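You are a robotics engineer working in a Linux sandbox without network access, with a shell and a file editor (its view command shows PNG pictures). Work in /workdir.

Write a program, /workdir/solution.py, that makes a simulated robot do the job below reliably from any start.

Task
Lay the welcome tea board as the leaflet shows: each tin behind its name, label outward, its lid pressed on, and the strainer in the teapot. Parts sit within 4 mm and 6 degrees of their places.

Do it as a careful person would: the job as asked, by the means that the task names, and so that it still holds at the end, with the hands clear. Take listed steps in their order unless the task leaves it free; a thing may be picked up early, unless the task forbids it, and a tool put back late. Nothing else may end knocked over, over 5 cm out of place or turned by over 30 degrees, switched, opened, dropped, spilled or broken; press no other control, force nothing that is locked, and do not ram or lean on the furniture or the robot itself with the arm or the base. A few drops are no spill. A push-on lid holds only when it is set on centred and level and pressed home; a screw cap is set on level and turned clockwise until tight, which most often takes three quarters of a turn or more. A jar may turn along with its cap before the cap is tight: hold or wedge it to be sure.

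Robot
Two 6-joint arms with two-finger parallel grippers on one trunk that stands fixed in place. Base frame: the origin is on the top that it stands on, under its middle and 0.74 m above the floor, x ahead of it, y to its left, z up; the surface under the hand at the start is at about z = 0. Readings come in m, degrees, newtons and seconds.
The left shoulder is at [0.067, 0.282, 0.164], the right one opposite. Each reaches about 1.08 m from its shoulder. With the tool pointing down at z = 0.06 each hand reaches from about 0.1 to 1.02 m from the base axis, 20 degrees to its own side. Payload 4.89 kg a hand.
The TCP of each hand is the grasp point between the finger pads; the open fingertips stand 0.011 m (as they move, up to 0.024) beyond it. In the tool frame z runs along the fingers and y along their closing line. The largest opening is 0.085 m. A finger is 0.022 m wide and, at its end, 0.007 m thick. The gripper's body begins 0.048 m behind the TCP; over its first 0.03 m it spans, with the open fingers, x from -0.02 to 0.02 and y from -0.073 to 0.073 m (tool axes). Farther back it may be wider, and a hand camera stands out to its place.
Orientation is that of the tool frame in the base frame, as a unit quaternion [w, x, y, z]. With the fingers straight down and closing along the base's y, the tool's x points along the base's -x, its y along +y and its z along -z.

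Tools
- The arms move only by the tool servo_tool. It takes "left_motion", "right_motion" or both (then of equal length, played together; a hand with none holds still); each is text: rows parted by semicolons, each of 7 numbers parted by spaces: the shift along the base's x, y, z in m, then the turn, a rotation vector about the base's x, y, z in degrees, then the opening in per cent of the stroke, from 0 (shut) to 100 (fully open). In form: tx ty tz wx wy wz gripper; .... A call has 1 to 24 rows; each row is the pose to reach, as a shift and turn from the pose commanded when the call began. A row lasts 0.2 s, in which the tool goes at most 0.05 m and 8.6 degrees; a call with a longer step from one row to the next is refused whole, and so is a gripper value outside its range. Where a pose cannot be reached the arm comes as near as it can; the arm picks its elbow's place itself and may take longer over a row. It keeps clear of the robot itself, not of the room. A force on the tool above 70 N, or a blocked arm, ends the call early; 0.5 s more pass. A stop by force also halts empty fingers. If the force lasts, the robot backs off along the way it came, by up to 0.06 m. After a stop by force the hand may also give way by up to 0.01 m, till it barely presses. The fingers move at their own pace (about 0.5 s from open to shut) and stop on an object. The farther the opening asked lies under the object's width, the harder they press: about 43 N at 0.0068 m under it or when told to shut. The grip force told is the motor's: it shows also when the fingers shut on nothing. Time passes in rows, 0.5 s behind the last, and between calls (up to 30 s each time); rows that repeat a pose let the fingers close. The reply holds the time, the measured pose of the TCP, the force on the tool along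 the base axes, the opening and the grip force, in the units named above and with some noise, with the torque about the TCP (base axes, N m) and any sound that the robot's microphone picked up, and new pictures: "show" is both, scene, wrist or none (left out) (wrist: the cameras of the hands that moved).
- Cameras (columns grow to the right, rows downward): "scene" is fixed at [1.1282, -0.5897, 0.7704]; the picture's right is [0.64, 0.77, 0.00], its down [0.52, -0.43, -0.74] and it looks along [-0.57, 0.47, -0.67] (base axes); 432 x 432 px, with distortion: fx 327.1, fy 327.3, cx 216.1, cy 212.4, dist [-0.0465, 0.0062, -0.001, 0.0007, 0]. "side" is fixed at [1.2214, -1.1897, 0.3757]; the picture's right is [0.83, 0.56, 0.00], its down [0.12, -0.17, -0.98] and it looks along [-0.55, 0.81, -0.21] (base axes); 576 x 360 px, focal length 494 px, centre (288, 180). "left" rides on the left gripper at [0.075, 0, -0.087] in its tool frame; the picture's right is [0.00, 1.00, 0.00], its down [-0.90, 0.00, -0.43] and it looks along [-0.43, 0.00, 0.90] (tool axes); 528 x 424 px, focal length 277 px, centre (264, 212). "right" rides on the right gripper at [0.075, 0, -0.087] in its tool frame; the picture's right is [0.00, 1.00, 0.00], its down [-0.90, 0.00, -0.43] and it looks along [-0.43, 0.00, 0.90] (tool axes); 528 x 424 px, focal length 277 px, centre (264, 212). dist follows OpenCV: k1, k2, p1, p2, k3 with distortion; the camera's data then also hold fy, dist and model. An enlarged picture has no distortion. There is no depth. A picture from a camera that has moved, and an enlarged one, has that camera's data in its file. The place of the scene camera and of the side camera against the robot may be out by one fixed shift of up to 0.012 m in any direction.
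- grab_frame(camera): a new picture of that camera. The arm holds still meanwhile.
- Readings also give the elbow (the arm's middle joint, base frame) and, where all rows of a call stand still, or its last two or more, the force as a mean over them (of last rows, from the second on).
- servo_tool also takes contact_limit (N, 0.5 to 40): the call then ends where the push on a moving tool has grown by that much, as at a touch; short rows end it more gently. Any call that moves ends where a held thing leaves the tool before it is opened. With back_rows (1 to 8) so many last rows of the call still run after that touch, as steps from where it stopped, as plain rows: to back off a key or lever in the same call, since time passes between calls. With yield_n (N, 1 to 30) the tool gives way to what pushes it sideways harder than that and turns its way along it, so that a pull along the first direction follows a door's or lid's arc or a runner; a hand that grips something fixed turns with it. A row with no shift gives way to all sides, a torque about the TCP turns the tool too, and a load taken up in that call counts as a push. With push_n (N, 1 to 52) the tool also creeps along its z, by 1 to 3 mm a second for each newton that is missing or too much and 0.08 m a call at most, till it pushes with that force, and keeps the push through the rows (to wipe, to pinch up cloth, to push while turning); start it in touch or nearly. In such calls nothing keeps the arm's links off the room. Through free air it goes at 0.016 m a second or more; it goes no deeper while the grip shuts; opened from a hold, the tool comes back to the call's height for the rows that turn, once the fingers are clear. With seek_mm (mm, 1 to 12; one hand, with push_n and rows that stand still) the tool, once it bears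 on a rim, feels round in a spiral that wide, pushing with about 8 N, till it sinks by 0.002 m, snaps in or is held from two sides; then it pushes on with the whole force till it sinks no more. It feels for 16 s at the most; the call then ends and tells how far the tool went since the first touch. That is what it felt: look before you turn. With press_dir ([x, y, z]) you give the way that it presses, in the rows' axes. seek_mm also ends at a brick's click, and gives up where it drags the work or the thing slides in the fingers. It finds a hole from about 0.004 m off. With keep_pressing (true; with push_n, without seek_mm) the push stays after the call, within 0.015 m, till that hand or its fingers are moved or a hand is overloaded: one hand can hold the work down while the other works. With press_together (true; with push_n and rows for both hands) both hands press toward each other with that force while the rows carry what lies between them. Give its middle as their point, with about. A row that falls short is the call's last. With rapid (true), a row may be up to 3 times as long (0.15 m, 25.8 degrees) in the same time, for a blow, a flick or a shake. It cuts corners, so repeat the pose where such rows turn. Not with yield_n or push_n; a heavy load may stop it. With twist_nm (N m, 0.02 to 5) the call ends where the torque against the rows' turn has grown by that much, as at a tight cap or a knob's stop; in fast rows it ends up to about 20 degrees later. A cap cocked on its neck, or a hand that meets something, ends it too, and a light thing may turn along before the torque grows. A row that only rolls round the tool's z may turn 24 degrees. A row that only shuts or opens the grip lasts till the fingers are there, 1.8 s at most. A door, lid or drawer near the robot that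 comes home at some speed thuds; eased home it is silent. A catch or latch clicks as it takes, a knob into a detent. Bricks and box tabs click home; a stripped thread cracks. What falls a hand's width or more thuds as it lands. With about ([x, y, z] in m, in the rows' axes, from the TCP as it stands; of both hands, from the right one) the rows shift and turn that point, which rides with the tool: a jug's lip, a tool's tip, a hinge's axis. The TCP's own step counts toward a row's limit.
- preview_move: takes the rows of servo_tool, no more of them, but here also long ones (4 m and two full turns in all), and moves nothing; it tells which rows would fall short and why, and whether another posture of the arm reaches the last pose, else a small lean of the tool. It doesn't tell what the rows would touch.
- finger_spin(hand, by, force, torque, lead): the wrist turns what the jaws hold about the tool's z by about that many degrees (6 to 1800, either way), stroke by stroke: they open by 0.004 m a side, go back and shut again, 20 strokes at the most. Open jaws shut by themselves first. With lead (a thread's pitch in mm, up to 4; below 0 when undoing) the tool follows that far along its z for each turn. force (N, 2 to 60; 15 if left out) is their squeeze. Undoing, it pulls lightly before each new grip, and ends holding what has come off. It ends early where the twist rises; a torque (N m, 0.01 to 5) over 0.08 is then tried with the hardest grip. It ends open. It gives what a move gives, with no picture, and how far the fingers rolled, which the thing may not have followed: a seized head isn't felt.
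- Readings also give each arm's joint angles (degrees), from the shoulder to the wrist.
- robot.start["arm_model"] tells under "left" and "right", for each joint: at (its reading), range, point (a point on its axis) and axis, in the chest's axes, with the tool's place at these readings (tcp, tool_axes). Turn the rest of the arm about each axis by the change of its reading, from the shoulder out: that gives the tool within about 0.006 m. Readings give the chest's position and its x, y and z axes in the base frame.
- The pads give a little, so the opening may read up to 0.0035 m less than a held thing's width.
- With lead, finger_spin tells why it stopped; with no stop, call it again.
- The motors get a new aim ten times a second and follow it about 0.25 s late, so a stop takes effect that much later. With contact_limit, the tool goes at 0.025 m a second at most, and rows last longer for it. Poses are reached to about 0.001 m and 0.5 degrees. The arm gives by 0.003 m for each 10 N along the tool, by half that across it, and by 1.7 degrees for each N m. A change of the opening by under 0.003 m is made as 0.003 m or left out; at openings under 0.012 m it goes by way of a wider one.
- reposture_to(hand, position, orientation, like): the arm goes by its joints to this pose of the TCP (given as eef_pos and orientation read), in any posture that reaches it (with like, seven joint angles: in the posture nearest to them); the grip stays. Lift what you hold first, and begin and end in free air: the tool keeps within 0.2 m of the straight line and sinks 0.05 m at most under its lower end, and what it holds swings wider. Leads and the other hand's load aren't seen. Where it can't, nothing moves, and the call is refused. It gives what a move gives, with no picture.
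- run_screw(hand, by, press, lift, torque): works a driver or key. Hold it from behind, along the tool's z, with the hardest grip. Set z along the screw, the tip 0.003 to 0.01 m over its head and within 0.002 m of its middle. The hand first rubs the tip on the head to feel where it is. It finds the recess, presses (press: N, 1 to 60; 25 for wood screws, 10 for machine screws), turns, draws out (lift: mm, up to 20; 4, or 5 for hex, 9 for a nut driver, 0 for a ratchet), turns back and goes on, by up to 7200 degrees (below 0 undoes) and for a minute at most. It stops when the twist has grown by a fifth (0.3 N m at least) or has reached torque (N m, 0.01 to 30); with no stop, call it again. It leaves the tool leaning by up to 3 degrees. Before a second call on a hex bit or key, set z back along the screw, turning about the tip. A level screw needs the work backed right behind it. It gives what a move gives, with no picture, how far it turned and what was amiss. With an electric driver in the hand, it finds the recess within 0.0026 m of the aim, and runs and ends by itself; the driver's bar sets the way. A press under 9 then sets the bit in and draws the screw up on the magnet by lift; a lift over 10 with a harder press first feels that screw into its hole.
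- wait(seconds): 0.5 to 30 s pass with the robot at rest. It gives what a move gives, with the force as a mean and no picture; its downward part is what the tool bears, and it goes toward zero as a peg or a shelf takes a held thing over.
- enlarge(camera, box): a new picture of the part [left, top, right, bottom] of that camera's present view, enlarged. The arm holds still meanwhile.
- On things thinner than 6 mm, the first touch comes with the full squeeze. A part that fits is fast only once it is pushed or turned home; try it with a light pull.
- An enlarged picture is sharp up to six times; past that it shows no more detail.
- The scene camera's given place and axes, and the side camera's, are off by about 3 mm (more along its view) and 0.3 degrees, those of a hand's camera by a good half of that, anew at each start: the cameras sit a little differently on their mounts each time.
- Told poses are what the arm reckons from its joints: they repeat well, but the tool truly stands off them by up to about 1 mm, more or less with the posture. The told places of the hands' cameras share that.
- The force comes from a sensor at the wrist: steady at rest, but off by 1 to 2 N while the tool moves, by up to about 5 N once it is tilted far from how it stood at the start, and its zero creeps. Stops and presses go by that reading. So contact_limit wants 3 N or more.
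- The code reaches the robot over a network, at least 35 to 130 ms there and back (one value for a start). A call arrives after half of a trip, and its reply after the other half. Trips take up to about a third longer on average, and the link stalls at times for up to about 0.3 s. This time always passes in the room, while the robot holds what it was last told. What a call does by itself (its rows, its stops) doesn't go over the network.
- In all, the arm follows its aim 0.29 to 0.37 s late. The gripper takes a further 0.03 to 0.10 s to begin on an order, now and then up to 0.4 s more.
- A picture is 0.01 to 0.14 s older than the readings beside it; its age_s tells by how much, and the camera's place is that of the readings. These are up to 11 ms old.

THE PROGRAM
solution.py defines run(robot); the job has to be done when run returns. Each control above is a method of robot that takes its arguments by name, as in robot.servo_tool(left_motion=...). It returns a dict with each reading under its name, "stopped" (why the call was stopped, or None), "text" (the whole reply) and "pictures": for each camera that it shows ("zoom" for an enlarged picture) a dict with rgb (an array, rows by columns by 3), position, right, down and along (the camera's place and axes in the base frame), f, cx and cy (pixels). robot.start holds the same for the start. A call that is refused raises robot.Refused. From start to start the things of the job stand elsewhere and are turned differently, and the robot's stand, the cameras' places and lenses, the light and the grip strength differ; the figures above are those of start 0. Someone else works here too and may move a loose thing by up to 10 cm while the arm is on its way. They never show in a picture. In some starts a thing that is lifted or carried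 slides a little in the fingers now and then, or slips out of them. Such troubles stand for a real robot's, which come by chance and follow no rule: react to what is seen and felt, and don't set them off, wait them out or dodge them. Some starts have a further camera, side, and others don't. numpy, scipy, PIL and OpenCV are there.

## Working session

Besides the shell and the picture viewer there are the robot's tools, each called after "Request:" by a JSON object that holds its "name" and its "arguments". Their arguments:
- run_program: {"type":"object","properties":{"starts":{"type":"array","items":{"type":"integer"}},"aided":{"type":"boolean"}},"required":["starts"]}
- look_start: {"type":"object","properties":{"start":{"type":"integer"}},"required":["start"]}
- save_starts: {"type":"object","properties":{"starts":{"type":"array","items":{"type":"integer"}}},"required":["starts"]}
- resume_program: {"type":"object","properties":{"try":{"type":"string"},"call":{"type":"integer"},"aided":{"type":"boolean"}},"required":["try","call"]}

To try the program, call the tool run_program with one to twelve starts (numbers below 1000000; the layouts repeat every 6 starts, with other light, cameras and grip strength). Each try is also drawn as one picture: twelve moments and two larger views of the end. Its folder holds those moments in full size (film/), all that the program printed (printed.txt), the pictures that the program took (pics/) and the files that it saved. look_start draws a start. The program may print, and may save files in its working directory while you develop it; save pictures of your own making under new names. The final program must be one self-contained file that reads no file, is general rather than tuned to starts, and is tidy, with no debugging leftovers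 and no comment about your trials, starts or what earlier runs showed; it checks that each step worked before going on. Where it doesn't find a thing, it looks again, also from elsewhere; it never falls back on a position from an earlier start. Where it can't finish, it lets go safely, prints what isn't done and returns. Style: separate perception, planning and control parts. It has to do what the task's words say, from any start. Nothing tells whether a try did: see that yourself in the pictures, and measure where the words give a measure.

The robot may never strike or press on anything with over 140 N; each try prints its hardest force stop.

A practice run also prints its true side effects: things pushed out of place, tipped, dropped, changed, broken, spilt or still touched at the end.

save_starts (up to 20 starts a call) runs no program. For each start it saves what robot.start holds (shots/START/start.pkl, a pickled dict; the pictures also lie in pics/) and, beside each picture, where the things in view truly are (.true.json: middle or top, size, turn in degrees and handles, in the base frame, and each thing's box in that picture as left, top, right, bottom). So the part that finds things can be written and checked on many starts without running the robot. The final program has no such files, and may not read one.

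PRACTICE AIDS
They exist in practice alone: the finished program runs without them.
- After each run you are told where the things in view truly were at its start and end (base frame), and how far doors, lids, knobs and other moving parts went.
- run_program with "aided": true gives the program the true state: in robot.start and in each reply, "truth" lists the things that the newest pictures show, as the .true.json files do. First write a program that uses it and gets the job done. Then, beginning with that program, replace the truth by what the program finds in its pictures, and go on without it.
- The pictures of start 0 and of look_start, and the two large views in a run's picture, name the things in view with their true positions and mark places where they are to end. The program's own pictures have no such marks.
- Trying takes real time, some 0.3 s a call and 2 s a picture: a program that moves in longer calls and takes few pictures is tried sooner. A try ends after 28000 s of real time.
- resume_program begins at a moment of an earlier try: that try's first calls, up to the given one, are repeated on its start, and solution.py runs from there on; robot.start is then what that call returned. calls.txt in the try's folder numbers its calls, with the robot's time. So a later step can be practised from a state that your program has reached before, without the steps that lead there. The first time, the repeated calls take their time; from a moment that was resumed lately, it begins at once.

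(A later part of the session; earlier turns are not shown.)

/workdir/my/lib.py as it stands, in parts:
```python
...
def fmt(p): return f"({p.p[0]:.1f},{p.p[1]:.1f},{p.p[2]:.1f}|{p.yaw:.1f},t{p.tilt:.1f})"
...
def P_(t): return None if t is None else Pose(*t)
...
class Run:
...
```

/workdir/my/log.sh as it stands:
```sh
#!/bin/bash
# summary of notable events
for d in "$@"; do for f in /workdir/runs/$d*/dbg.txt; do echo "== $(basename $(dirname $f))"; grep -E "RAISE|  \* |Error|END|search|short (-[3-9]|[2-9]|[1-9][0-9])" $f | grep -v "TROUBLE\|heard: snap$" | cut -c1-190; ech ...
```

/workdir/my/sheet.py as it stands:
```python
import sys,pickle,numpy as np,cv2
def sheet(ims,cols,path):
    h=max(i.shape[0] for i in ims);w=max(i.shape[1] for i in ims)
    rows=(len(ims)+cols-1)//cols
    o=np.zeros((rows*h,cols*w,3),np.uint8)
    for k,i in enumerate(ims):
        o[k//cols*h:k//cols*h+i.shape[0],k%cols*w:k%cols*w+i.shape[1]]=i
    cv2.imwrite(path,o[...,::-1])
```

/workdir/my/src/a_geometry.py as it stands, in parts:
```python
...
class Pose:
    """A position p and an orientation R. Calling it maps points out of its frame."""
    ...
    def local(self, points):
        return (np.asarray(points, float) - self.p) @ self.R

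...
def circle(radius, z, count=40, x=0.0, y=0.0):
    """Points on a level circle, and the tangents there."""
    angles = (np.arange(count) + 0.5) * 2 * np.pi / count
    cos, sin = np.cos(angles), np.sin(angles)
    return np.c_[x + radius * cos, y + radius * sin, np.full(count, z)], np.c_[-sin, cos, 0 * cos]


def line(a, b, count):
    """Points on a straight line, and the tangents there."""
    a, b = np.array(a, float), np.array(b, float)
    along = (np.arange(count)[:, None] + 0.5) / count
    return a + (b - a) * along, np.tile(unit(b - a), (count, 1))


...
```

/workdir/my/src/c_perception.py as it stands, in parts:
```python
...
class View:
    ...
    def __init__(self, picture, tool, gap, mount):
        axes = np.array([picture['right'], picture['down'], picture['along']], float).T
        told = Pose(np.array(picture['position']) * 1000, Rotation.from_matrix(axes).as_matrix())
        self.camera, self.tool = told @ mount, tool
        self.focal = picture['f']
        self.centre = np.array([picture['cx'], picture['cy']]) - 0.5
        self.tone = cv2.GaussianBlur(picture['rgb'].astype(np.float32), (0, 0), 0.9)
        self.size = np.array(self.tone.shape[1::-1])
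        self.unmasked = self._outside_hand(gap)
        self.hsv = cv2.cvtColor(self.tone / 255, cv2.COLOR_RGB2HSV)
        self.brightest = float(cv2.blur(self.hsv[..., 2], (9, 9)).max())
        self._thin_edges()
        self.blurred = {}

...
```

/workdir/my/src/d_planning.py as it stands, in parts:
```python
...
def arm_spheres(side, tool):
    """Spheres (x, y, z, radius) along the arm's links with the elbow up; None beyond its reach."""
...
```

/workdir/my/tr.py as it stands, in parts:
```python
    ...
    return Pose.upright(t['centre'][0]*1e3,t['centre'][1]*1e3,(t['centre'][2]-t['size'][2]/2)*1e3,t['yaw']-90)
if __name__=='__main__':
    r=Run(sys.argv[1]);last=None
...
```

Request:
{"name": "run_program", "arguments": {"starts": [24,25,26,27,28,29,30,31,32,33,34,35], "aided": true}}

```text
start 24: the program ran to its end; ended at 695 s after 408 calls; force stops 0; side effects: none; picture: runs/017_start24/film.png
truly, at the start (base frame, m): bamboo tea board middle [0.494, -0.08, 0.027], turned 85.0 degrees; small water bottle middle [0.373, -0.503, 0.076], turned 84.0 degrees; small water bottle middle [0.389, -0.348, 0.076], turned 84.0 degrees; sencha tea tin middle [0.377, 0.391, 0.041], turned 89.0 degrees; breakfast tea tin middle [0.374, 0.235, 0.041], turned 89.0 degrees; jasmine tea tin middle [0.375, 0.313, 0.041], turned 89.0 degrees; teapot middle [0.517, -0.442, 0.047], turned 84.0 degrees; tea strainer middle [0.413, -0.429, 0.032], turned 84.0 degrees; teapot lid middle [0.599, -0.523, 0.022], turned 84.0 degrees; tea cup middle [0.456, 0.233, 0.032], turned 89.0 degrees; tea cup middle [0.457, 0.314, 0.032], turned 89.0 degrees; sugar jar middle [0.459, 0.393, 0.029], turned 89.0 degrees; sugar jar lid middle [0.537,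 0.348, 0.022], turned 89.0 degrees; sugar spoon middle [0.604, -0.446, 0.064], turned 84.0 degrees; sugar spoon middle [0.611, -0.382, 0.064], turned 84.0 degrees; tin lid middle [0.605, 0.235, 0.013], turned 179.0 degrees
truly, at the end (base frame, m): bamboo tea board middle [0.494, -0.08, 0.027], turned 85.0 degrees; small water bottle middle [0.402, -0.227, 0.08], turned 84.0 degrees; small water bottle middle [0.408, -0.148, 0.08], turned 84.0 degrees; sencha tea tin middle [0.416, -0.054, 0.045], turned 86.0 degrees; breakfast tea tin middle [0.421, 0.016, 0.045], turned 85.0 degrees; jasmine tea tin middle [0.428, 0.086, 0.045], turned 86.0 degrees; teapot middle [0.544, -0.198, 0.051], turned 86.0 degrees; tea strainer middle [0.544, -0.196, 0.076], turned 83.0 degrees; teapot lid middle [0.545, -0.196, 0.11], turned 83.0 degrees; tea cup middle [0.573, -0.062, 0.036], turned 89.0 degrees; tea cup middle [0.579, 0.005, 0.036], turned 89.0 degrees; sugar jar middle [0.585, 0.073, 0.033], turned 89.0 degrees; sugar jar lid middle [0.585, 0.073, 0.065], turned 89.0 degrees; sugar spoon middle [0.507, -0.026, 0.08], turned 85.0 degrees; sugar spoon middle [0.513, 0.044, 0.08], turned 85.0 degrees; tin lid middle [0.416, -0.054, 0.077], turned 179.0 degrees
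not done: []

start 25: the program ran to its end; ended at 727 s after 394 calls; force stops 0; side effects: none; picture: runs/017_start25/film.png
truly, at the start (base frame, m): bamboo tea board middle [0.424, -0.077, 0.027], turned 91.0 degrees; small water bottle middle [0.369, -0.512, 0.076], turned 82.0 degrees; small water bottle middle [0.391, -0.358, 0.076], turned 82.0 degrees; sencha tea tin middle [0.395, 0.389, 0.041], turned 83.0 degrees; breakfast tea tin middle [0.376, 0.234, 0.041], turned 83.0 degrees; jasmine tea tin middle [0.385, 0.312, 0.041], turned 83.0 degrees; teapot middle [0.515, -0.457, 0.047], turned 82.0 degrees; tea strainer middle [0.412, -0.44, 0.032], turned 82.0 degrees; teapot lid middle [0.594, -0.54, 0.022], turned 82.0 degrees; tea cup middle [0.457, 0.223, 0.032], turned 83.0 degrees; tea cup middle [0.467, 0.304, 0.032], turned 83.0 degrees; sugar jar middle [0.476, 0.382, 0.029], turned 83.0 degrees; sugar jar lid middle [0.55, 0.33, 0.022], turned 83.0 degrees; sugar spoon middle [0.602, -0.464, 0.064], turned 82.0 degrees; sugar spoon middle [0.611, -0.4, 0.064], turned 82.0 degrees; tin lid middle [0.606, 0.211, 0.013], turned 173.0 degrees
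truly, at the end (base frame, m): bamboo tea board middle [0.424, -0.077, 0.027], turned 91.0 degrees; small water bottle middle [0.368, -0.512, 0.076], turned 82.0 degrees; small water bottle middle [0.345, -0.153, 0.08], turned 82.0 degrees; sencha tea tin middle [0.344, -0.058, 0.045], turned 90.0 degrees; breakfast tea tin middle [0.343, 0.011, 0.045], turned 91.0 degrees; jasmine tea tin middle [0.343, 0.081, 0.045], turned 91.0 degrees; teapot middle [0.485, -0.189, 0.051], turned 90.0 degrees; tea strainer middle [0.485, -0.187, 0.076], turned 82.0 degrees; teapot lid middle [0.485, -0.187, 0.11], turned 82.0 degrees; tea cup middle [0.501, -0.051, 0.036], turned 83.0 degrees; tea cup middle [0.501, 0.017, 0.036], turned 83.0 degrees; sugar jar middle [0.501, 0.084, 0.033], turned 69.0 degrees; sugar jar lid middle [0.502, 0.083, 0.065], turned 83.0 degrees; sugar spoon middle [0.436, -0.022, 0.08], turned 90.0 degrees; sugar spoon middle [0.432, 0.048, 0.08], turned 90.0 degrees; tin lid middle [0.344, -0.058, 0.077], turned 174.0 degrees
the fingers met something at the bottle
the right arm did not arrive: stopped in row 3 (right hand): the arm was blocked; the commanded pose is now the measured one
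the right arm did not arrive: stopped in row 7 (right hand): the arm was blocked (forearm on something outside); the commanded pose is now the measured one
not done: ['bottle']

start 26: the program ran to its end; ended at 686 s after 402 calls; force stops 0; side effects: none; picture: runs/017_start26/film.png
truly, at the start (base frame, m): bamboo tea board middle [0.466, -0.071, 0.027], turned 94.0 degrees; small water bottle middle [0.404, -0.53, 0.076], turned 93.0 degrees; small water bottle middle [0.396, -0.374, 0.076], turned 93.0 degrees; sencha tea tin middle [0.409, 0.379, 0.041], turned 85.0 degrees; breakfast tea tin middle [0.396, 0.223, 0.041], turned 85.0 degrees; jasmine tea tin middle [0.402, 0.301, 0.041], turned 85.0 degrees; teapot middle [0.537, -0.447, 0.047], turned 93.0 degrees; tea strainer middle [0.432, -0.45, 0.032], turned 93.0 degrees; teapot lid middle [0.631, -0.514, 0.022], turned 93.0 degrees; tea cup middle [0.478, 0.216, 0.032], turned 85.0 degrees; tea cup middle [0.484, 0.296, 0.032], turned 85.0 degrees; sugar jar middle [0.491, 0.375, 0.029], turned 85.0 degrees; sugar jar lid middle [0.566, 0.326, 0.022], turned 85.0 degrees; sugar spoon middle [0.623, -0.437, 0.064], turned 93.0 degrees; sugar spoon middle [0.62, -0.373, 0.064], turned 93.0 degrees; tin lid middle [0.626, 0.208, 0.013], turned 175.0 degrees
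truly, at the end (base frame, m): bamboo tea board middle [0.466, -0.071, 0.027], turned 94.0 degrees; small water bottle middle [0.398, -0.231, 0.08], turned 88.0 degrees; small water bottle middle [0.392, -0.153, 0.08], turned 93.0 degrees; sencha tea tin middle [0.385, -0.058, 0.045], turned 95.0 degrees; breakfast tea tin middle [0.38, 0.012, 0.045], turned 94.0 degrees; jasmine tea tin middle [0.375, 0.082, 0.045], turned 94.0 degrees; teapot middle [0.533, -0.179, 0.051], turned 95.0 degrees; tea strainer middle [0.532, -0.177, 0.076], turned 94.0 degrees; teapot lid middle [0.532, -0.177, 0.11], turned 93.0 degrees; tea cup middle [0.541, -0.041, 0.036], turned 85.0 degrees; tea cup middle [0.537, 0.027, 0.036], turned 85.0 degrees; sugar jar middle [0.532, 0.093, 0.033], turned 85.0 degrees; sugar jar lid middle [0.532, 0.094, 0.065], turned 85.0 degrees; sugar spoon middle [0.475, -0.015, 0.08], turned 94.0 degrees; sugar spoon middle [0.465, 0.054, 0.08], turned 94.0 degrees; tin lid middle [0.385, -0.058, 0.077], turned 177.0 degrees
not done: []

start 27: the program ran to its end; ended at 703 s after 417 calls; force stops 0; side effects: none; picture: runs/017_start27/film.png
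truly, at the start (base frame, m): bamboo tea board middle [0.491, -0.087, 0.027], turned 93.0 degrees; small water bottle middle [0.382, -0.53, 0.076], turned 92.0 degrees; small water bottle middle [0.376, -0.374, 0.076], turned 92.0 degrees; sencha tea tin middle [0.411, 0.353, 0.041], turned 92.0 degrees; breakfast tea tin middle [0.416, 0.197, 0.041], turned 92.0 degrees; jasmine tea tin middle [0.414, 0.275, 0.041], turned 92.0 degrees; teapot middle [0.516, -0.449, 0.047], turned 92.0 degrees; tea strainer middle [0.411, -0.451, 0.032], turned 92.0 degrees; teapot lid middle [0.608, -0.517, 0.022], turned 92.0 degrees; tea cup middle [0.498, 0.198, 0.032], turned 92.0 degrees; tea cup middle [0.496, 0.279, 0.032], turned 92.0 degrees; sugar jar middle [0.493, 0.358, 0.029], turned 92.0 degrees; sugar jar lid middle [0.573, 0.318, 0.022], turned 92.0 degrees; sugar spoon middle [0.602, -0.441, 0.064], turned 92.0 degrees; sugar spoon middle [0.599, -0.377, 0.064], turned 92.0 degrees; tin lid middle [0.647, 0.208, 0.013], turned -178.0 degrees
truly, at the end (base frame, m): bamboo tea board middle [0.491, -0.087, 0.027], turned 93.0 degrees; small water bottle middle [0.419, -0.245, 0.08], turned 92.0 degrees; small water bottle middle [0.415, -0.165, 0.08], turned 92.0 degrees; sencha tea tin middle [0.41, -0.071, 0.045], turned 92.0 degrees; breakfast tea tin middle [0.406, -0.001, 0.045], turned 92.0 degrees; jasmine tea tin middle [0.402, 0.07, 0.045], turned 93.0 degrees; teapot middle [0.556, -0.196, 0.051], turned 93.0 degrees; tea strainer middle [0.556, -0.193, 0.076], turned 92.0 degrees; teapot lid middle [0.556, -0.192, 0.11], turned 93.0 degrees; tea cup middle [0.568, -0.058, 0.036], turned 93.0 degrees; tea cup middle [0.564, 0.009, 0.036], turned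 92.0 degrees; sugar jar middle [0.561, 0.077, 0.033], turned 92.0 degrees; sugar jar lid middle [0.561, 0.077, 0.065], turned 92.0 degrees; sugar spoon middle [0.497, -0.031, 0.08], turned 93.0 degrees; sugar spoon middle [0.494, 0.038, 0.08], turned 93.0 degrees; tin lid middle [0.402, 0.07, 0.077], turned -179.0 degrees
the tin lid is not where it was
the tin lid is not where it was
not done: []

start 28: the program ran to its end; ended at 700 s after 401 calls; force stops 0; side effects: none; picture: runs/017_start28/film.png
truly, at the start (base frame, m): bamboo tea board middle [0.495, -0.074, 0.027], turned 84.0 degrees; small water bottle middle [0.406, -0.498, 0.076], turned 90.0 degrees; small water bottle middle [0.406, -0.342, 0.076], turned 90.0 degrees; sencha tea tin middle [0.374, 0.365, 0.041], turned 100.0 degrees; breakfast tea tin middle [0.4, 0.211, 0.041], turned 100.0 degrees; jasmine tea tin middle [0.387, 0.288, 0.041], turned 100.0 degrees; teapot middle [0.543, -0.423, 0.047], turned 90.0 degrees; tea strainer middle [0.438, -0.42, 0.032], turned 90.0 degrees; teapot lid middle [0.633, -0.495, 0.022], turned 90.0 degrees; tea cup middle [0.481, 0.224, 0.032], turned 100.0 degrees; tea cup middle [0.468, 0.303, 0.032], turned 100.0 degrees; sugar jar middle [0.454, 0.381, 0.029], turned 100.0 degrees; sugar jar lid middle [0.54, 0.352, 0.022], turned 100.0 degrees; sugar spoon middle [0.629, -0.418, 0.064], turned 90.0 degrees; sugar spoon middle [0.63, -0.354, 0.064], turned 90.0 degrees; tin lid middle [0.627, 0.253, 0.013], turned -170.0 degrees
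truly, at the end (base frame, m): bamboo tea board middle [0.495, -0.074, 0.027], turned 84.0 degrees; small water bottle middle [0.408, -0.14, 0.08], turned 90.0 degrees; small water bottle middle [0.4, -0.22, 0.08], turned 90.0 degrees; sencha tea tin middle [0.417, -0.045, 0.045], turned 85.0 degrees; breakfast tea tin middle [0.425, 0.023, 0.045], turned 84.0 degrees; jasmine tea tin middle [0.431, 0.093, 0.045], turned 84.0 degrees; teapot middle [0.544, -0.192, 0.051], turned 84.0 degrees; tea strainer middle [0.543, -0.19, 0.076], turned 90.0 degrees; teapot lid middle [0.544, -0.19, 0.11], turned 90.0 degrees; tea cup middle [0.574, -0.057, 0.036], turned 100.0 degrees; tea cup middle [0.581, 0.009, 0.036], turned 100.0 degrees; sugar jar middle [0.589, 0.077, 0.033], turned 100.0 degrees; sugar jar lid middle [0.59, 0.078, 0.065], turned 100.0 degrees; sugar spoon middle [0.511, -0.021, 0.08], turned 84.0 degrees; sugar spoon middle [0.516, 0.05, 0.08], turned 84.0 degrees; tin lid middle [0.417, -0.045, 0.077], turned -154.0 degrees
the bottle is not where it was
not done: []

start 29: the program ran to its end; ended at 717 s after 417 calls; force stops 0; side effects: none; picture: runs/017_start29/film.png
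truly, at the start (base frame, m): bamboo tea board middle [0.486, -0.08, 0.027], turned 92.0 degrees; small water bottle middle [0.407, -0.506, 0.076], turned 86.0 degrees; small water bottle middle [0.417, -0.351, 0.076], turned 86.0 degrees; sencha tea tin middle [0.406, 0.367, 0.041], turned 90.0 degrees; breakfast tea tin middle [0.406, 0.211, 0.041], turned 90.0 degrees; jasmine tea tin middle [0.406, 0.289, 0.041], turned 90.0 degrees; teapot middle [0.549, -0.44, 0.047], turned 86.0 degrees; tea strainer middle [0.444, -0.431, 0.032], turned 86.0 degrees; teapot lid middle [0.634, -0.517, 0.022], turned 86.0 degrees; tea cup middle [0.488, 0.21, 0.032], turned 90.0 degrees; tea cup middle [0.488, 0.291, 0.032], turned 90.0 degrees; sugar jar middle [0.488, 0.37, 0.029], turned 90.0 degrees; sugar jar lid middle [0.567, 0.327, 0.022], turned 90.0 degrees; sugar spoon middle [0.635, -0.44, 0.064], turned 86.0 degrees; sugar spoon middle [0.64, -0.376, 0.064], turned 86.0 degrees; tin lid middle [0.637, 0.215, 0.013], turned -180.0 degrees
truly, at the end (base frame, m): bamboo tea board middle [0.486, -0.08, 0.027], turned 92.0 degrees; small water bottle middle [0.413, -0.237, 0.08], turned 86.0 degrees; small water bottle middle [0.409, -0.158, 0.08], turned 84.0 degrees; sencha tea tin middle [0.406, -0.063, 0.045], turned 93.0 degrees; breakfast tea tin middle [0.403, 0.006, 0.045], turned 93.0 degrees; jasmine tea tin middle [0.4, 0.077, 0.045], turned 93.0 degrees; teapot middle [0.551, -0.189, 0.051], turned 92.0 degrees; tea strainer middle [0.55, -0.187, 0.076], turned 85.0 degrees; teapot lid middle [0.55, -0.186, 0.11], turned 86.0 degrees; tea cup middle [0.563, -0.053, 0.036], turned 90.0 degrees; tea cup middle [0.56, 0.015, 0.036], turned 90.0 degrees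; sugar jar middle [0.558, 0.083, 0.033], turned 90.0 degrees; sugar jar lid middle [0.559, 0.083, 0.065], turned 90.0 degrees; sugar spoon middle [0.493, -0.025, 0.08], turned 92.0 degrees; sugar spoon middle [0.49, 0.045, 0.08], turned 92.0 degrees; tin lid middle [0.4, 0.077, 0.077], turned 179.0 degrees
the bottle is not where it was
the tin lid is not where it was
the tin lid is not where it was
not done: []

start 30: the program ran to its end; ended at 702 s after 400 calls; force stops 0; side effects: none; picture: runs/017_start30/film.png
truly, at the start (base frame, m): bamboo tea board middle [0.494, -0.08, 0.027], turned 85.0 degrees; small water bottle middle [0.373, -0.503, 0.076], turned 84.0 degrees; small water bottle middle [0.389, -0.348, 0.076], turned 84.0 degrees; sencha tea tin middle [0.377, 0.391, 0.041], turned 89.0 degrees; breakfast tea tin middle [0.374, 0.235, 0.041], turned 89.0 degrees; jasmine tea tin middle [0.375, 0.313, 0.041], turned 89.0 degrees; teapot middle [0.517, -0.442, 0.047], turned 84.0 degrees; tea strainer middle [0.413, -0.429, 0.032], turned 84.0 degrees; teapot lid middle [0.599, -0.523, 0.022], turned 84.0 degrees; tea cup middle [0.456, 0.233, 0.032], turned 89.0 degrees; tea cup middle [0.457, 0.314, 0.032], turned 89.0 degrees; sugar jar middle [0.459, 0.393, 0.029], turned 89.0 degrees; sugar jar lid middle [0.537, 0.348, 0.022], turned 89.0 degrees; sugar spoon middle [0.604, -0.446, 0.064], turned 84.0 degrees; sugar spoon middle [0.611, -0.382, 0.064], turned 84.0 degrees; tin lid middle [0.605, 0.235, 0.013], turned 179.0 degrees
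truly, at the end (base frame, m): bamboo tea board middle [0.494, -0.08, 0.027], turned 85.0 degrees; small water bottle middle [0.401, -0.228, 0.08], turned 84.0 degrees; small water bottle middle [0.407, -0.147, 0.08], turned 84.0 degrees; sencha tea tin middle [0.416, -0.054, 0.045], turned 85.0 degrees; breakfast tea tin middle [0.422, 0.016, 0.045], turned 85.0 degrees; jasmine tea tin middle [0.428, 0.086, 0.045], turned 85.0 degrees; teapot middle [0.544, -0.196, 0.051], turned 85.0 degrees; tea strainer middle [0.544, -0.193, 0.076], turned 84.0 degrees; teapot lid middle [0.544, -0.193, 0.11], turned 84.0 degrees; tea cup middle [0.574, -0.062, 0.036], turned 89.0 degrees; tea cup middle [0.579, 0.005, 0.036], turned 89.0 degrees; sugar jar middle [0.585, 0.073, 0.033], turned 89.0 degrees; sugar jar lid middle [0.586, 0.073, 0.065], turned 89.0 degrees; sugar spoon middle [0.507, -0.026, 0.08], turned 85.0 degrees; sugar spoon middle [0.513, 0.044, 0.08], turned 85.0 degrees; tin lid middle [0.416, -0.054, 0.077], turned 179.0 degrees
the breakfast tin slipped out of the fingers
not done: []

start 31: the program ran to its end; ended at 690 s after 408 calls; force stops 0; side effects: none; picture: runs/017_start31/film.png
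truly, at the start (base frame, m): bamboo tea board middle [0.424, -0.077, 0.027], turned 91.0 degrees; small water bottle middle [0.369, -0.512, 0.076], turned 82.0 degrees; small water bottle middle [0.391, -0.358, 0.076], turned 82.0 degrees; sencha tea tin middle [0.395, 0.389, 0.041], turned 83.0 degrees; breakfast tea tin middle [0.376, 0.234, 0.041], turned 83.0 degrees; jasmine tea tin middle [0.385, 0.312, 0.041], turned 83.0 degrees; teapot middle [0.515, -0.457, 0.047], turned 82.0 degrees; tea strainer middle [0.412, -0.44, 0.032], turned 82.0 degrees; teapot lid middle [0.594, -0.54, 0.022], turned 82.0 degrees; tea cup middle [0.457, 0.223, 0.032], turned 83.0 degrees; tea cup middle [0.467, 0.304, 0.032], turned 83.0 degrees; sugar jar middle [0.476, 0.382, 0.029], turned 83.0 degrees; sugar jar lid middle [0.55, 0.33, 0.022], turned 83.0 degrees; sugar spoon middle [0.602, -0.464, 0.064], turned 82.0 degrees; sugar spoon middle [0.611, -0.4, 0.064], turned 82.0 degrees; tin lid middle [0.606, 0.211, 0.013], turned 173.0 degrees
truly, at the end (base frame, m): bamboo tea board middle [0.424, -0.077, 0.027], turned 91.0 degrees; small water bottle middle [0.346, -0.233, 0.08], turned 82.0 degrees; small water bottle middle [0.345, -0.152, 0.08], turned 82.0 degrees; sencha tea tin middle [0.345, -0.058, 0.045], turned 91.0 degrees; breakfast tea tin middle [0.343, 0.013, 0.045], turned 91.0 degrees; jasmine tea tin middle [0.342, 0.083, 0.045], turned 91.0 degrees; teapot middle [0.484, -0.188, 0.051], turned 90.0 degrees; tea strainer middle [0.485, -0.186, 0.076], turned 81.0 degrees; teapot lid middle [0.485, -0.186, 0.11], turned 82.0 degrees; tea cup middle [0.502, -0.052, 0.036], turned 82.0 degrees; tea cup middle [0.501, 0.016, 0.036], turned 73.0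 degrees; sugar jar middle [0.5, 0.084, 0.033], turned 69.0 degrees; sugar jar lid middle [0.501, 0.084, 0.065], turned 83.0 degrees; sugar spoon middle [0.433, -0.021, 0.08], turned 90.0 degrees; sugar spoon middle [0.431, 0.048, 0.08], turned 91.0 degrees; tin lid middle [0.345, -0.058, 0.077], turned 172.0 degrees
the cup slipped out of the fingers
not done: []

start 32: the program ran to its end; ended at 694 s after 399 calls; force stops 0; side effects: none; picture: runs/017_start32/film.png
truly, at the start (base frame, m): bamboo tea board middle [0.466, -0.071, 0.027], turned 94.0 degrees; small water bottle middle [0.404, -0.53, 0.076], turned 93.0 degrees; small water bottle middle [0.396, -0.374, 0.076], turned 93.0 degrees; sencha tea tin middle [0.409, 0.379, 0.041], turned 85.0 degrees; breakfast tea tin middle [0.396, 0.223, 0.041], turned 85.0 degrees; jasmine tea tin middle [0.402, 0.301, 0.041], turned 85.0 degrees; teapot middle [0.537, -0.447, 0.047], turned 93.0 degrees; tea strainer middle [0.432, -0.45, 0.032], turned 93.0 degrees; teapot lid middle [0.631, -0.514, 0.022], turned 93.0 degrees; tea cup middle [0.477, 0.216, 0.032], turned 85.0 degrees; tea cup middle [0.484, 0.296, 0.032], turned 85.0 degrees; sugar jar middle [0.491, 0.375, 0.029], turned 85.0 degrees; sugar jar lid middle [0.566, 0.326, 0.022], turned 85.0 degrees; sugar spoon middle [0.624, -0.437, 0.064], turned 93.0 degrees; sugar spoon middle [0.62, -0.373, 0.064], turned 93.0 degrees; tin lid middle [0.626, 0.208, 0.013], turned 175.0 degrees
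truly, at the end (base frame, m): bamboo tea board middle [0.466, -0.071, 0.027], turned 94.0 degrees; small water bottle middle [0.398, -0.232, 0.08], turned 93.0 degrees; small water bottle middle [0.391, -0.152, 0.08], turned 93.0 degrees; sencha tea tin middle [0.385, -0.057, 0.045], turned 94.0 degrees; breakfast tea tin middle [0.379, 0.013, 0.045], turned 95.0 degrees; jasmine tea tin middle [0.374, 0.082, 0.045], turned 94.0 degrees; teapot middle [0.533, -0.179, 0.051], turned 95.0 degrees; tea strainer middle [0.534, -0.177, 0.076], turned 93.0 degrees; teapot lid middle [0.534, -0.177, 0.11], turned 93.0 degrees; tea cup middle [0.542, -0.04, 0.036], turned 84.0 degrees; tea cup middle [0.537, 0.026, 0.036], turned 85.0 degrees; sugar jar middle [0.531, 0.094, 0.033], turned 85.0 degrees; sugar jar lid middle [0.531, 0.094, 0.065], turned 91.0 degrees; sugar spoon middle [0.471, -0.015, 0.08], turned 94.0 degrees; sugar spoon middle [0.465, 0.054, 0.08], turned 94.0 degrees; tin lid middle [0.385, -0.057, 0.077], turned 177.0 degrees
not done: []

start 33: the program ran to its end; ended at 697 s after 393 calls; force stops 0; side effects: none; picture: runs/017_start33/film.png
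truly, at the start (base frame, m): bamboo tea board middle [0.491, -0.087, 0.027], turned 93.0 degrees; small water bottle middle [0.382, -0.53, 0.076], turned 92.0 degrees; small water bottle middle [0.376, -0.374, 0.076], turned 92.0 degrees; sencha tea tin middle [0.411, 0.353, 0.041], turned 92.0 degrees; breakfast tea tin middle [0.416, 0.197, 0.041], turned 92.0 degrees; jasmine tea tin middle [0.414, 0.275, 0.041], turned 92.0 degrees; teapot middle [0.516, -0.449, 0.047], turned 92.0 degrees; tea strainer middle [0.411, -0.451, 0.032], turned 92.0 degrees; teapot lid middle [0.608, -0.517, 0.022], turned 92.0 degrees; tea cup middle [0.498, 0.198, 0.032], turned 92.0 degrees; tea cup middle [0.496, 0.279, 0.032], turned 92.0 degrees; sugar jar middle [0.493, 0.358, 0.029], turned 92.0 degrees; sugar jar lid middle [0.573, 0.318, 0.022], turned 92.0 degrees; sugar spoon middle [0.602, -0.441, 0.064], turned 92.0 degrees; sugar spoon middle [0.599, -0.377, 0.064], turned 92.0 degrees; tin lid middle [0.647, 0.208, 0.013], turned -178.0 degrees
truly, at the end (base frame, m): bamboo tea board middle [0.491, -0.087, 0.027], turned 93.0 degrees; small water bottle middle [0.418, -0.247, 0.08], turned 92.0 degrees; small water bottle middle [0.415, -0.166, 0.08], turned 92.0 degrees; sencha tea tin middle [0.409, -0.071, 0.045], turned 93.0 degrees; breakfast tea tin middle [0.406, -0.001, 0.045], turned 92.0 degrees; jasmine tea tin middle [0.403, 0.069, 0.045], turned 92.0 degrees; teapot middle [0.555, -0.197, 0.051], turned 93.0 degrees; tea strainer middle [0.555, -0.195, 0.076], turned 92.0 degrees; teapot lid middle [0.555, -0.195, 0.11], turned 92.0 degrees; tea cup middle [0.567, -0.058, 0.036], turned 92.0 degrees; tea cup middle [0.564, 0.009, 0.036], turned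 92.0 degrees; sugar jar middle [0.56, 0.076, 0.033], turned 92.0 degrees; sugar jar lid middle [0.56, 0.076, 0.065], turned 92.0 degrees; sugar spoon middle [0.497, -0.032, 0.08], turned 93.0 degrees; sugar spoon middle [0.497, 0.039, 0.08], turned 93.0 degrees; tin lid middle [0.409, -0.071, 0.077], turned 151.0 degrees
the jasmine tin is not where it was
not done: []

start 34: the program ran to its end; ended at 750 s after 439 calls; force stops 0; side effects: none; picture: runs/017_start34/film.png
truly, at the start (base frame, m): bamboo tea board middle [0.495, -0.074, 0.027], turned 84.0 degrees; small water bottle middle [0.406, -0.498, 0.076], turned 90.0 degrees; small water bottle middle [0.406, -0.342, 0.076], turned 90.0 degrees; sencha tea tin middle [0.374, 0.365, 0.041], turned 100.0 degrees; breakfast tea tin middle [0.4, 0.211, 0.041], turned 100.0 degrees; jasmine tea tin middle [0.387, 0.288, 0.041], turned 100.0 degrees; teapot middle [0.543, -0.423, 0.047], turned 90.0 degrees; tea strainer middle [0.438, -0.42, 0.032], turned 90.0 degrees; teapot lid middle [0.633, -0.495, 0.022], turned 90.0 degrees; tea cup middle [0.481, 0.224, 0.032], turned 100.0 degrees; tea cup middle [0.468, 0.304, 0.032], turned 100.0 degrees; sugar jar middle [0.454, 0.381, 0.029], turned 100.0 degrees; sugar jar lid middle [0.539, 0.352, 0.022], turned 100.0 degrees; sugar spoon middle [0.63, -0.418, 0.064], turned 90.0 degrees; sugar spoon middle [0.63, -0.354, 0.064], turned 90.0 degrees; tin lid middle [0.627, 0.254, 0.013], turned -170.0 degrees
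truly, at the end (base frame, m): bamboo tea board middle [0.495, -0.074, 0.027], turned 84.0 degrees; small water bottle middle [0.401, -0.219, 0.08], turned 90.0 degrees; small water bottle middle [0.408, -0.14, 0.08], turned 90.0 degrees; sencha tea tin middle [0.418, -0.046, 0.045], turned 85.0 degrees; breakfast tea tin middle [0.424, 0.024, 0.045], turned 86.0 degrees; jasmine tea tin middle [0.431, 0.094, 0.045], turned 83.0 degrees; teapot middle [0.544, -0.192, 0.051], turned 84.0 degrees; tea strainer middle [0.545, -0.189, 0.076], turned 90.0 degrees; teapot lid middle [0.545, -0.188, 0.11], turned 90.0 degrees; tea cup middle [0.574, -0.056, 0.036], turned 99.0 degrees; tea cup middle [0.581, 0.01, 0.036], turned 99.0 degrees; sugar jar middle [0.589, 0.078, 0.033], turned 100.0 degrees; sugar jar lid middle [0.59, 0.079, 0.065], turned 100.0 degrees; sugar spoon middle [0.511, -0.02, 0.08], turned 84.0 degrees; sugar spoon middle [0.517, 0.05, 0.08], turned 84.0 degrees; tin lid middle [0.418, -0.046, 0.077], turned -170.0 degrees
the sencha tin slipped out of the fingers
not done: []

start 35: the program ran to its end; ended at 708 s after 413 calls; force stops 0; side effects: none; picture: runs/017_start35/film.png
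truly, at the start (base frame, m): bamboo tea board middle [0.486, -0.08, 0.027], turned 92.0 degrees; small water bottle middle [0.407, -0.506, 0.076], turned 86.0 degrees; small water bottle middle [0.417, -0.351, 0.076], turned 86.0 degrees; sencha tea tin middle [0.406, 0.367, 0.041], turned 90.0 degrees; breakfast tea tin middle [0.406, 0.211, 0.041], turned 90.0 degrees; jasmine tea tin middle [0.406, 0.289, 0.041], turned 90.0 degrees; teapot middle [0.549, -0.44, 0.047], turned 86.0 degrees; tea strainer middle [0.444, -0.431, 0.032], turned 86.0 degrees; teapot lid middle [0.634, -0.517, 0.022], turned 86.0 degrees; tea cup middle [0.488, 0.21, 0.032], turned 90.0 degrees; tea cup middle [0.488, 0.291, 0.032], turned 90.0 degrees; sugar jar middle [0.488, 0.37, 0.029], turned 90.0 degrees; sugar jar lid middle [0.567, 0.327, 0.022], turned 90.0 degrees; sugar spoon middle [0.635, -0.44, 0.064], turned 86.0 degrees; sugar spoon middle [0.64, -0.376, 0.064], turned 86.0 degrees; tin lid middle [0.637, 0.215, 0.013], turned -180.0 degrees
truly, at the end (base frame, m): bamboo tea board middle [0.486, -0.08, 0.027], turned 92.0 degrees; small water bottle middle [0.413, -0.237, 0.08], turned 86.0 degrees; small water bottle middle [0.409, -0.158, 0.08], turned 86.0 degrees; sencha tea tin middle [0.406, -0.063, 0.045], turned 92.0 degrees; breakfast tea tin middle [0.402, 0.007, 0.045], turned 92.0 degrees; jasmine tea tin middle [0.4, 0.077, 0.045], turned 92.0 degrees; teapot middle [0.55, -0.19, 0.051], turned 92.0 degrees; tea strainer middle [0.55, -0.187, 0.076], turned 85.0 degrees; teapot lid middle [0.55, -0.187, 0.11], turned 86.0 degrees; tea cup middle [0.562, -0.052, 0.036], turned 90.0 degrees; tea cup middle [0.56, 0.015, 0.036], turned 90.0 degrees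; sugar jar middle [0.558, 0.083, 0.033], turned 90.0 degrees; sugar jar lid middle [0.558, 0.083, 0.065], turned 90.0 degrees; sugar spoon middle [0.493, -0.025, 0.08], turned 92.0 degrees; sugar spoon middle [0.49, 0.045, 0.08], turned 92.0 degrees; tin lid middle [0.4, 0.077, 0.077], turned -175.0 degrees
the tin lid is not where it was
the tin lid is not where it was
not done: []
```

```bash
cd /workdir/my; ./log.sh 017 | grep -v "^snaps 3\|END cpu"; grep -A22 -n "^5[0-9] lay bottle" ../runs/017_start25/dbg.txt | cut -c1-200 | head -50
```

```text
== 017_start24
201 NOTE tin lid short 2.4 [-0.1  0.   0.7]
367 NOTE spoon short 7.2 [-0.1  0.2  1.6]
== 017_start25
53   *  | the right forearm leant on something, up to 45 N
55   *  | the right forearm leant on something, up to 69 N
56   *  | the right forearm leant on something, up to 71 N
58   * stopped in row 3 (right hand): the arm was blocked; the commanded pose is now the measured one | the right forearm leant on something, up to 69 N / stopped in row 3 (right hand): the 
58 RAISE the fingers met something at the bottle
60   *  | the right forearm leant on something, up to 18 N
62   *  | the right forearm leant on something, up to 32 N
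63   *  | the right forearm leant on something, up to 47 N
65   *  | the right forearm leant on something, up to 65 N
66   * stopped in row 3 (right hand): the arm was blocked; the commanded pose is now the measured one | the right forearm leant on something, up to 44 N / stopped in row 3 (right hand): the 
66 RAISE the right arm did not arrive: stopped in row 3 (right hand): the arm was blocked; the commanded pose is now the measured one
70   * stopped in row 7 (right hand): the arm was blocked (forearm on something outside); the commanded pose is now the measured one | the right forearm leant on something, up to 78 N / stop
70 RAISE the right arm did not arrive: stopped in row 7 (right hand): the arm was blocked (forearm on something outside); the commanded pose is now the measured one
360 NOTE spoon short -7.9 [-0.6  0.2  1.2]
== 017_start26
== 017_start27
53   *  | the right forearm leant on something, up to 15 N
55   *  | the right forearm leant on something, up to 5 N
56   *  | the right forearm leant on something, up to 13 N
57   *  | the right forearm leant on something, up to 31 N
136 RAISE the tin lid is not where it was
137 search tin lid
194 RAISE the tin lid is not where it was
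195 search tin lid
== 017_start28
51 RAISE the bottle is not where it was
52 search bottle
== 017_start29
54 RAISE the bottle is not where it was
55 search bottle
141 RAISE the tin lid is not where it was
142 search tin lid
201 RAISE the tin lid is not where it was
202 search tin lid
382 NOTE spoon short -6.1 [-0.7  0.   5.3]
403 NOTE spoon short -3.1 [0.  0.7 0.3]
== 017_start30
105   * stopped in row 6 (left hand): the held thing left the tool; the commanded pose is now the measured one | 
105 RAISE the breakfast tin slipped out of the fingers
106 search breakfast tin
== 017_start31
276   * stopped in row 9 (left hand): the held thing left the tool; the commanded pose is now the measured one | 
276 RAISE the cup slipped out of the fingers
277 search cup
== 017_start32
== 017_start33
53   *  | the right forearm leant on something, up to 22 N
55   *  | the right forearm leant on something, up to 17 N
114 RAISE the jasmine tin is not where it was
115 search jasmine tin
358 NOTE spoon short -3.0 [0.  0.3 1.5]
== 017_start34
84 RAISE the sencha tin slipped out of the fingers
85 search sencha tin
109 NOTE sencha tin short 10.4 [-0.1 -0.6  0.6]
117 NOTE sencha tin short 10.0 [-0.1 -0.8 -1.2]
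146 NOTE breakfast tin short 10.7 [-0.5  0.4  1.4]
405 NOTE spoon short -6.1 [-0.7 -0.3  5.1]
== 017_start35
135 RAISE the tin lid is not where it was
136 search tin lid
196 RAISE the tin lid is not where it was
197 search tin lid
379 NOTE spoon short -6.2 [-0.2 -1.5  5.8]
73:52 lay bottle
74-52 pick_up right bottle
75-53   *  | the right forearm leant on something, up to 45 N
76-54   fit BOTTLE (367.6,-512.9,6.0|0.0,t0.0) d -0.2 0.4 0.0 0.0 -0.0 -0.0 s0.61 p1.00
77-55   *  | the right forearm leant on something, up to 69 N
78-56   *  | the right forearm leant on something, up to 71 N
79-58   * stopped in row 3 (right hand): the arm was blocked; the commanded pose is now the measured one | the right forearm leant on something, up to 69 N / stopped in row 3 (right hand): the arm was
80-58    feel {'contact_limit': 6} STOP z 153.8 F [-0.1 -1.3  0.4] gap 47.1
81-58 RAISE the fingers met something at the bottle
82-58 TROUBLE in pick_up the fingers met something at the bottle
83-59 TROUBLE in lay the fingers met something at the bottle
84:59 lay bottle
85-59 pick_up right bottle
86-60   *  | the right forearm leant on something, up to 18 N
87-61   fit BOTTLE (367.1,-513.2,6.0|0.0,t0.0) d -0.5 -0.2 0.0 0.0 -0.0 0.0 s0.61 p1.00
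88-62   *  | the right forearm leant on something, up to 32 N
89-62    feel {'contact_limit': 6}  z 148.6 F [ 0.3  0.2 -0.1] gap 47.1
90-63   *  | the right forearm leant on something, up to 47 N
91-64   fit BOTTLE (367.4,-514.1,6.0|0.0,t0.0) d 0.3 -1.0 0.0 0.0 0.0 0.0 s0.60 p1.00
92-65   *  | the right forearm leant on something, up to 65 N
93-65    feel {'contact_limit': 20}  z 162.1 F [ 0.  -0.6 -2.1] gap 27.1
94-65 set_down right bottle
95-66   * stopped in row 3 (right hand): the arm was blocked; the commanded pose is now the measured one | the right forearm leant on something, up to 44 N / stopped in row 3 (right hand): the arm was
96-66 RAISE the right arm did not arrive: stopped in row 3 (right hand): the arm was blocked; the commanded pose is now the measured one
97-66 TROUBLE in set_down the right arm did not arrive: stopped in row 3 (right hand): the arm was blocked; the commanded pose is now the measured one
98-68    feel {'contact_limit': 6} STOP z 148.7 F [-0.6  0.2 -2.2] gap 27.1
99-69 TROUBLE in lay the right arm did not arrive: stopped in row 3 (right hand): the arm was blocked; the commanded pose is now the measured one
100-69 lay bottle
101-69 pick_up right bottle
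102-70   * stopped in row 7 (right hand): the arm was blocked (forearm on something outside); the commanded pose is now the measured one | the right forearm leant on something, up to 78 N / stopped in
103-70 RAISE the right arm did not arrive: stopped in row 7 (right hand): the arm was blocked (forearm on something outside); the commanded pose is now the measured one
104-70 TROUBLE in pick_up the right arm did not arrive: stopped in row 7 (right hand): the arm was blocked (forearm on something outside); the commanded pose is now the measured one
105-71 TROUBLE in lay the right arm did not arrive: stopped in row 7 (right hand): the arm was blocked (forearm on something outside); the commanded pose is now the measured one
106-71 lay sencha tin
```

```bash
cd /workdir/my; cat > x2.py <<'E'
from lib import *
for d in sorted(glob.glob('/workdir/runs/01[67]_*'),key=lambda d:int(d.split('start')[1])%6):
    R=Run(d);out=[]
    for v in R.D['views']:
        q=P_(v['tool']);S=arm_spheres('right',q) if q.p[1]<-300 else None
        if S is not None:
            i=(S[:,1]-S[:,3]).argmin();out.append((round(S[i,1]-S[i,3]),v['id'],fmt(q),S[i].round()))
    o=min(out,key=lambda o:o[0]);print(os.path.basename(d),int(d.split('start')[1])%6,*o,'LEANT' if 'forearm leant' in open(d+'/dbg.txt').read() else '')
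E
python3 x2.py
```

```text
017_start30 0 -655 338 (600.6,-523.0,46.0|45.0,t179.8) [ 448. -615.  288.   40.] 
017_start24 0 -654 335 (598.1,-523.2,85.8|45.0,t179.9) [ 446. -614.  328.   40.] 
017_start25 1 -655 327 (595.1,-539.8,86.8|45.1,t174.0) [ 461. -615.  331.   40.] LEANT
017_start31 1 -655 340 (594.9,-539.7,86.7|44.7,t174.0) [ 461. -615.  331.   40.] 
016_start19 1 -655 342 (594.6,-540.1,86.5|44.8,t173.9) [ 461. -615.  331.   40.] 
017_start32 2 -651 335 (630.2,-513.0,45.6|-45.0,t179.6) [ 481. -611.  288.   40.] 
017_start26 2 -651 338 (630.2,-513.2,45.8|-44.0,t179.7) [ 483. -611.  288.   40.] 
016_start20 2 -651 349 (629.9,-514.6,86.6|-44.4,t179.7) [ 482. -611.  329.   40.] 
017_start33 3 -651 325 (606.3,-517.3,86.3|-44.7,t179.9) [ 455. -611.  328.   40.] LEANT
017_start27 3 -651 348 (607.5,-517.4,85.6|-44.7,t179.9) [ 456. -611.  327.   40.] LEANT
016_start21 3 -650 324 (606.3,-516.6,86.7|-44.7,t179.8) [ 455. -610.  328.   40.] 
017_start28 4 -638 332 (631.1,-496.8,85.6|-45.5,t179.7) [ 483. -598.  327.   40.] 
016_start22 4 -635 334 (633.9,-492.2,86.1|-45.0,t179.7) [ 489. -595.  328.   40.] 
017_start34 4 -637 376 (634.1,-494.7,45.3|-45.7,t179.8) [ 488. -597.  287.   40.] 
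016_start23 5 -655 336 (632.9,-518.5,45.2|44.3,t179.7) [ 484. -615.  288.   40.] 
017_start29 5 -655 354 (633.7,-517.9,45.0|45.2,t179.7) [ 483. -615.  287.   40.] 
017_start35 5 -655 346 (635.8,-518.4,86.0|44.8,t180.0) [ 486. -615.  328.   40.] 
```

```bash
cd /workdir/my; ls ../runs/017_start25/film; python3 - <<'E'
import cv2,numpy as np,glob
ims=[cv2.imread(f'/workdir/runs/017_start{s}/pics/000_scene.png') for s in (25,31,27,33,24,26)]
ims=[(255*(i/255.)**.55).astype('u1') for i in ims]
cv2.imwrite('/workdir/my/z.png',np.vstack([np.hstack(ims[:3]),np.hstack(ims[3:])]))
E
```

```text
00_0s.png
01_22s.png
02_65s.png
03_98s.png
04_127s.png
05_162s.png
06_235s.png
07_296s.png
08_370s.png
09_463s.png
10_643s.png
11_727s.png
```

View /workdir/my/z.png

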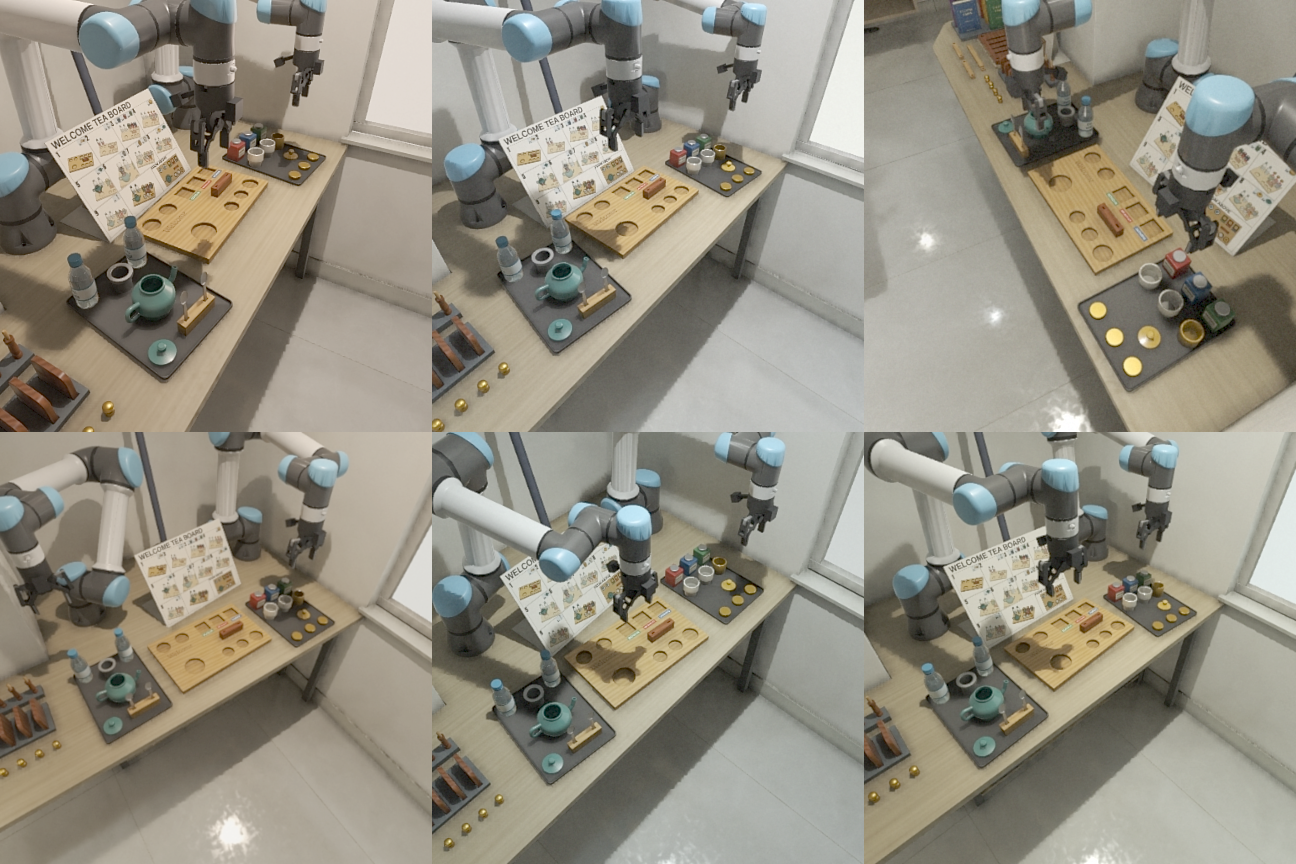

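```bash
cd /workdir/my; cat > x2.py <<'E'
from lib import *
import re
for d in sorted(glob.glob('/workdir/runs/01[67]_*'),key=lambda d:int(d.split('start')[1])%6):
    R=Run(d);out=[]
    for v in R.D['views']:
        q=P_(v['tool']);S=arm_spheres('right',q) if q.p[1]<-300 else None
        if S is not None and 40<v['id']<80 and q.p[1]<-480 and q.p[2]<250:
            i=(S[:,1]-S[:,3]).argmin();out.append((round(S[i,1]-S[i,3]),v['id'],fmt(q),S[i].round()))
    if out:
        o=out[0];print(os.path.basename(d),int(d.split('start')[1])%6,*o,re.findall(r'(\d+)   \*.*forearm leant.*up to (\d+) N',open(d+'/dbg.txt').read())[:4])
E
python3 x2.py; grep -l "forearm" ../runs/*/printed.txt ../runs/*/*.txt 2>/dev/null | sort -u
```

```text
017_start30 0 -593 55 (373.4,-503.0,194.1|-4.4,t179.7) [ 201. -553.  436.   40.] []
017_start24 0 -593 53 (371.6,-502.6,194.2|-4.5,t179.7) [ 203. -553.  437.   40.] []
017_start25 1 -615 54 (368.4,-513.9,194.7|-43.6,t173.8) [ 216. -575.  446.   40.] [('53', '45'), ('55', '69'), ('56', '71'), ('58', '69')]
017_start31 1 -597 55 (368.6,-513.3,194.8|1.0,t179.7) [ 197. -557.  437.   40.] []
016_start19 1 -597 55 (367.6,-512.5,194.3|0.8,t179.7) [ 194. -557.  436.   40.] []
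017_start32 2 -620 53 (403.5,-529.3,194.6|4.8,t179.6) [ 234. -580.  437.   40.] []
017_start26 2 -619 55 (403.7,-529.2,194.4|4.6,t179.7) [ 234. -579.  436.   40.] []
016_start20 2 -619 65 (403.2,-529.4,194.7|4.1,t179.7) [ 234. -579.  437.   40.] []
017_start33 3 -612 54 (380.1,-530.9,195.1|2.9,t179.9) [ 207. -572.  437.   40.] [('53', '22'), ('55', '17')]
017_start27 3 -612 54 (380.3,-530.0,194.7|2.5,t179.7) [ 207. -572.  437.   40.] [('53', '15'), ('55', '5'), ('56', '13'), ('57', '31')]
016_start21 3 -612 53 (379.9,-530.2,194.1|2.7,t179.8) [ 207. -572.  436.   40.] []
017_start28 4 -603 51 (404.3,-499.7,193.0|-5.6,t179.7) [ 237. -563.  435.   40.] []
016_start22 4 -601 54 (406.4,-496.6,194.2|-4.9,t179.8) [ 240. -561.  436.   40.] []
017_start34 4 -602 54 (407.0,-497.8,194.9|-5.6,t179.8) [ 240. -562.  437.   40.] []
016_start23 5 -608 54 (406.4,-507.6,194.2|2.2,t179.7) [ 240. -568.  437.   40.] []
017_start29 5 -608 61 (406.2,-507.6,194.6|2.1,t179.6) [ 240. -568.  437.   40.] []
017_start35 5 -608 53 (408.3,-507.6,194.1|2.1,t179.8) [ 241. -568.  436.   40.] []
../runs/006_start0/printed.txt
../runs/006_start2/printed.txt
../runs/006_start3/printed.txt
../runs/006_start4/printed.txt
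../runs/006_start5/printed.txt
../runs/017_start25/dbg.txt
../runs/017_start25/printed.txt
../runs/017_start27/dbg.txt
../runs/017_start33/dbg.txt
```

```bash
cd /workdir/my; cat > top.py <<'E'
from lib import *
def top(f,xs=(-250,700),ys=(-950,-250),k=.6,z=0):
    p=json.load(open(f[:-3]+'json'));im=(255*(cv2.imread(f)/255.)**.5).astype('u1')
    C=Pose(np.array(p['position'])*1e3,np.array([p['right'],p['down'],p['along']]).T)
    X,Y=np.meshgrid(np.arange(xs[0],xs[1],1/k),np.arange(ys[0],ys[1],1/k),indexing='ij')
    q=C.local(np.dstack([X,Y,0*X+z]));x=q[...,:2]/q[...,2:];r2=(x**2).sum(-1,keepdims=True);d=p.get('dist',[0,0])
    u=(x*(1+d[0]*r2+d[1]*r2**2)*p['f']+[p['cx']-.5,p['cy']-.5]).astype('f4')
    o=cv2.remap(im,u,None,cv2.INTER_CUBIC)
    for x in range(-200,xs[1],100): cv2.line(o,(0,int((x-xs[0])*k)),(12,int((x-xs[0])*k)),(0,255,0));cv2.putText(o,str(x),(14,int((x-xs[0])*k)+4),0,.35,(0,255,0))
    for y in range(-900,ys[1],100):
        cv2.putText(o,str(y),(int((y-ys[0])*k)-14,10),0,.35,(0,255,0))
        for x in range(-200,xs[1],100): cv2.circle(o,(int((y-ys[0])*k),int((x-xs[0])*k)),1,(0,0,255),-1)
    cv2.putText(o,f.split('/')[3],(60,o.shape[0]-8),0,.5,(0,255,255));return o
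if __name__=='__main__':
    ims=[top(glob.glob(f'/workdir/runs/01[67]_start{s}/pics/000_scene.png')[0]) for s in (27,33,21,25,31,19)]
    cv2.imwrite('z.png',np.vstack([np.hstack(ims[:3]),np.hstack(ims[3:])]))
E
python3 top.py
```

```text
(no output)
```

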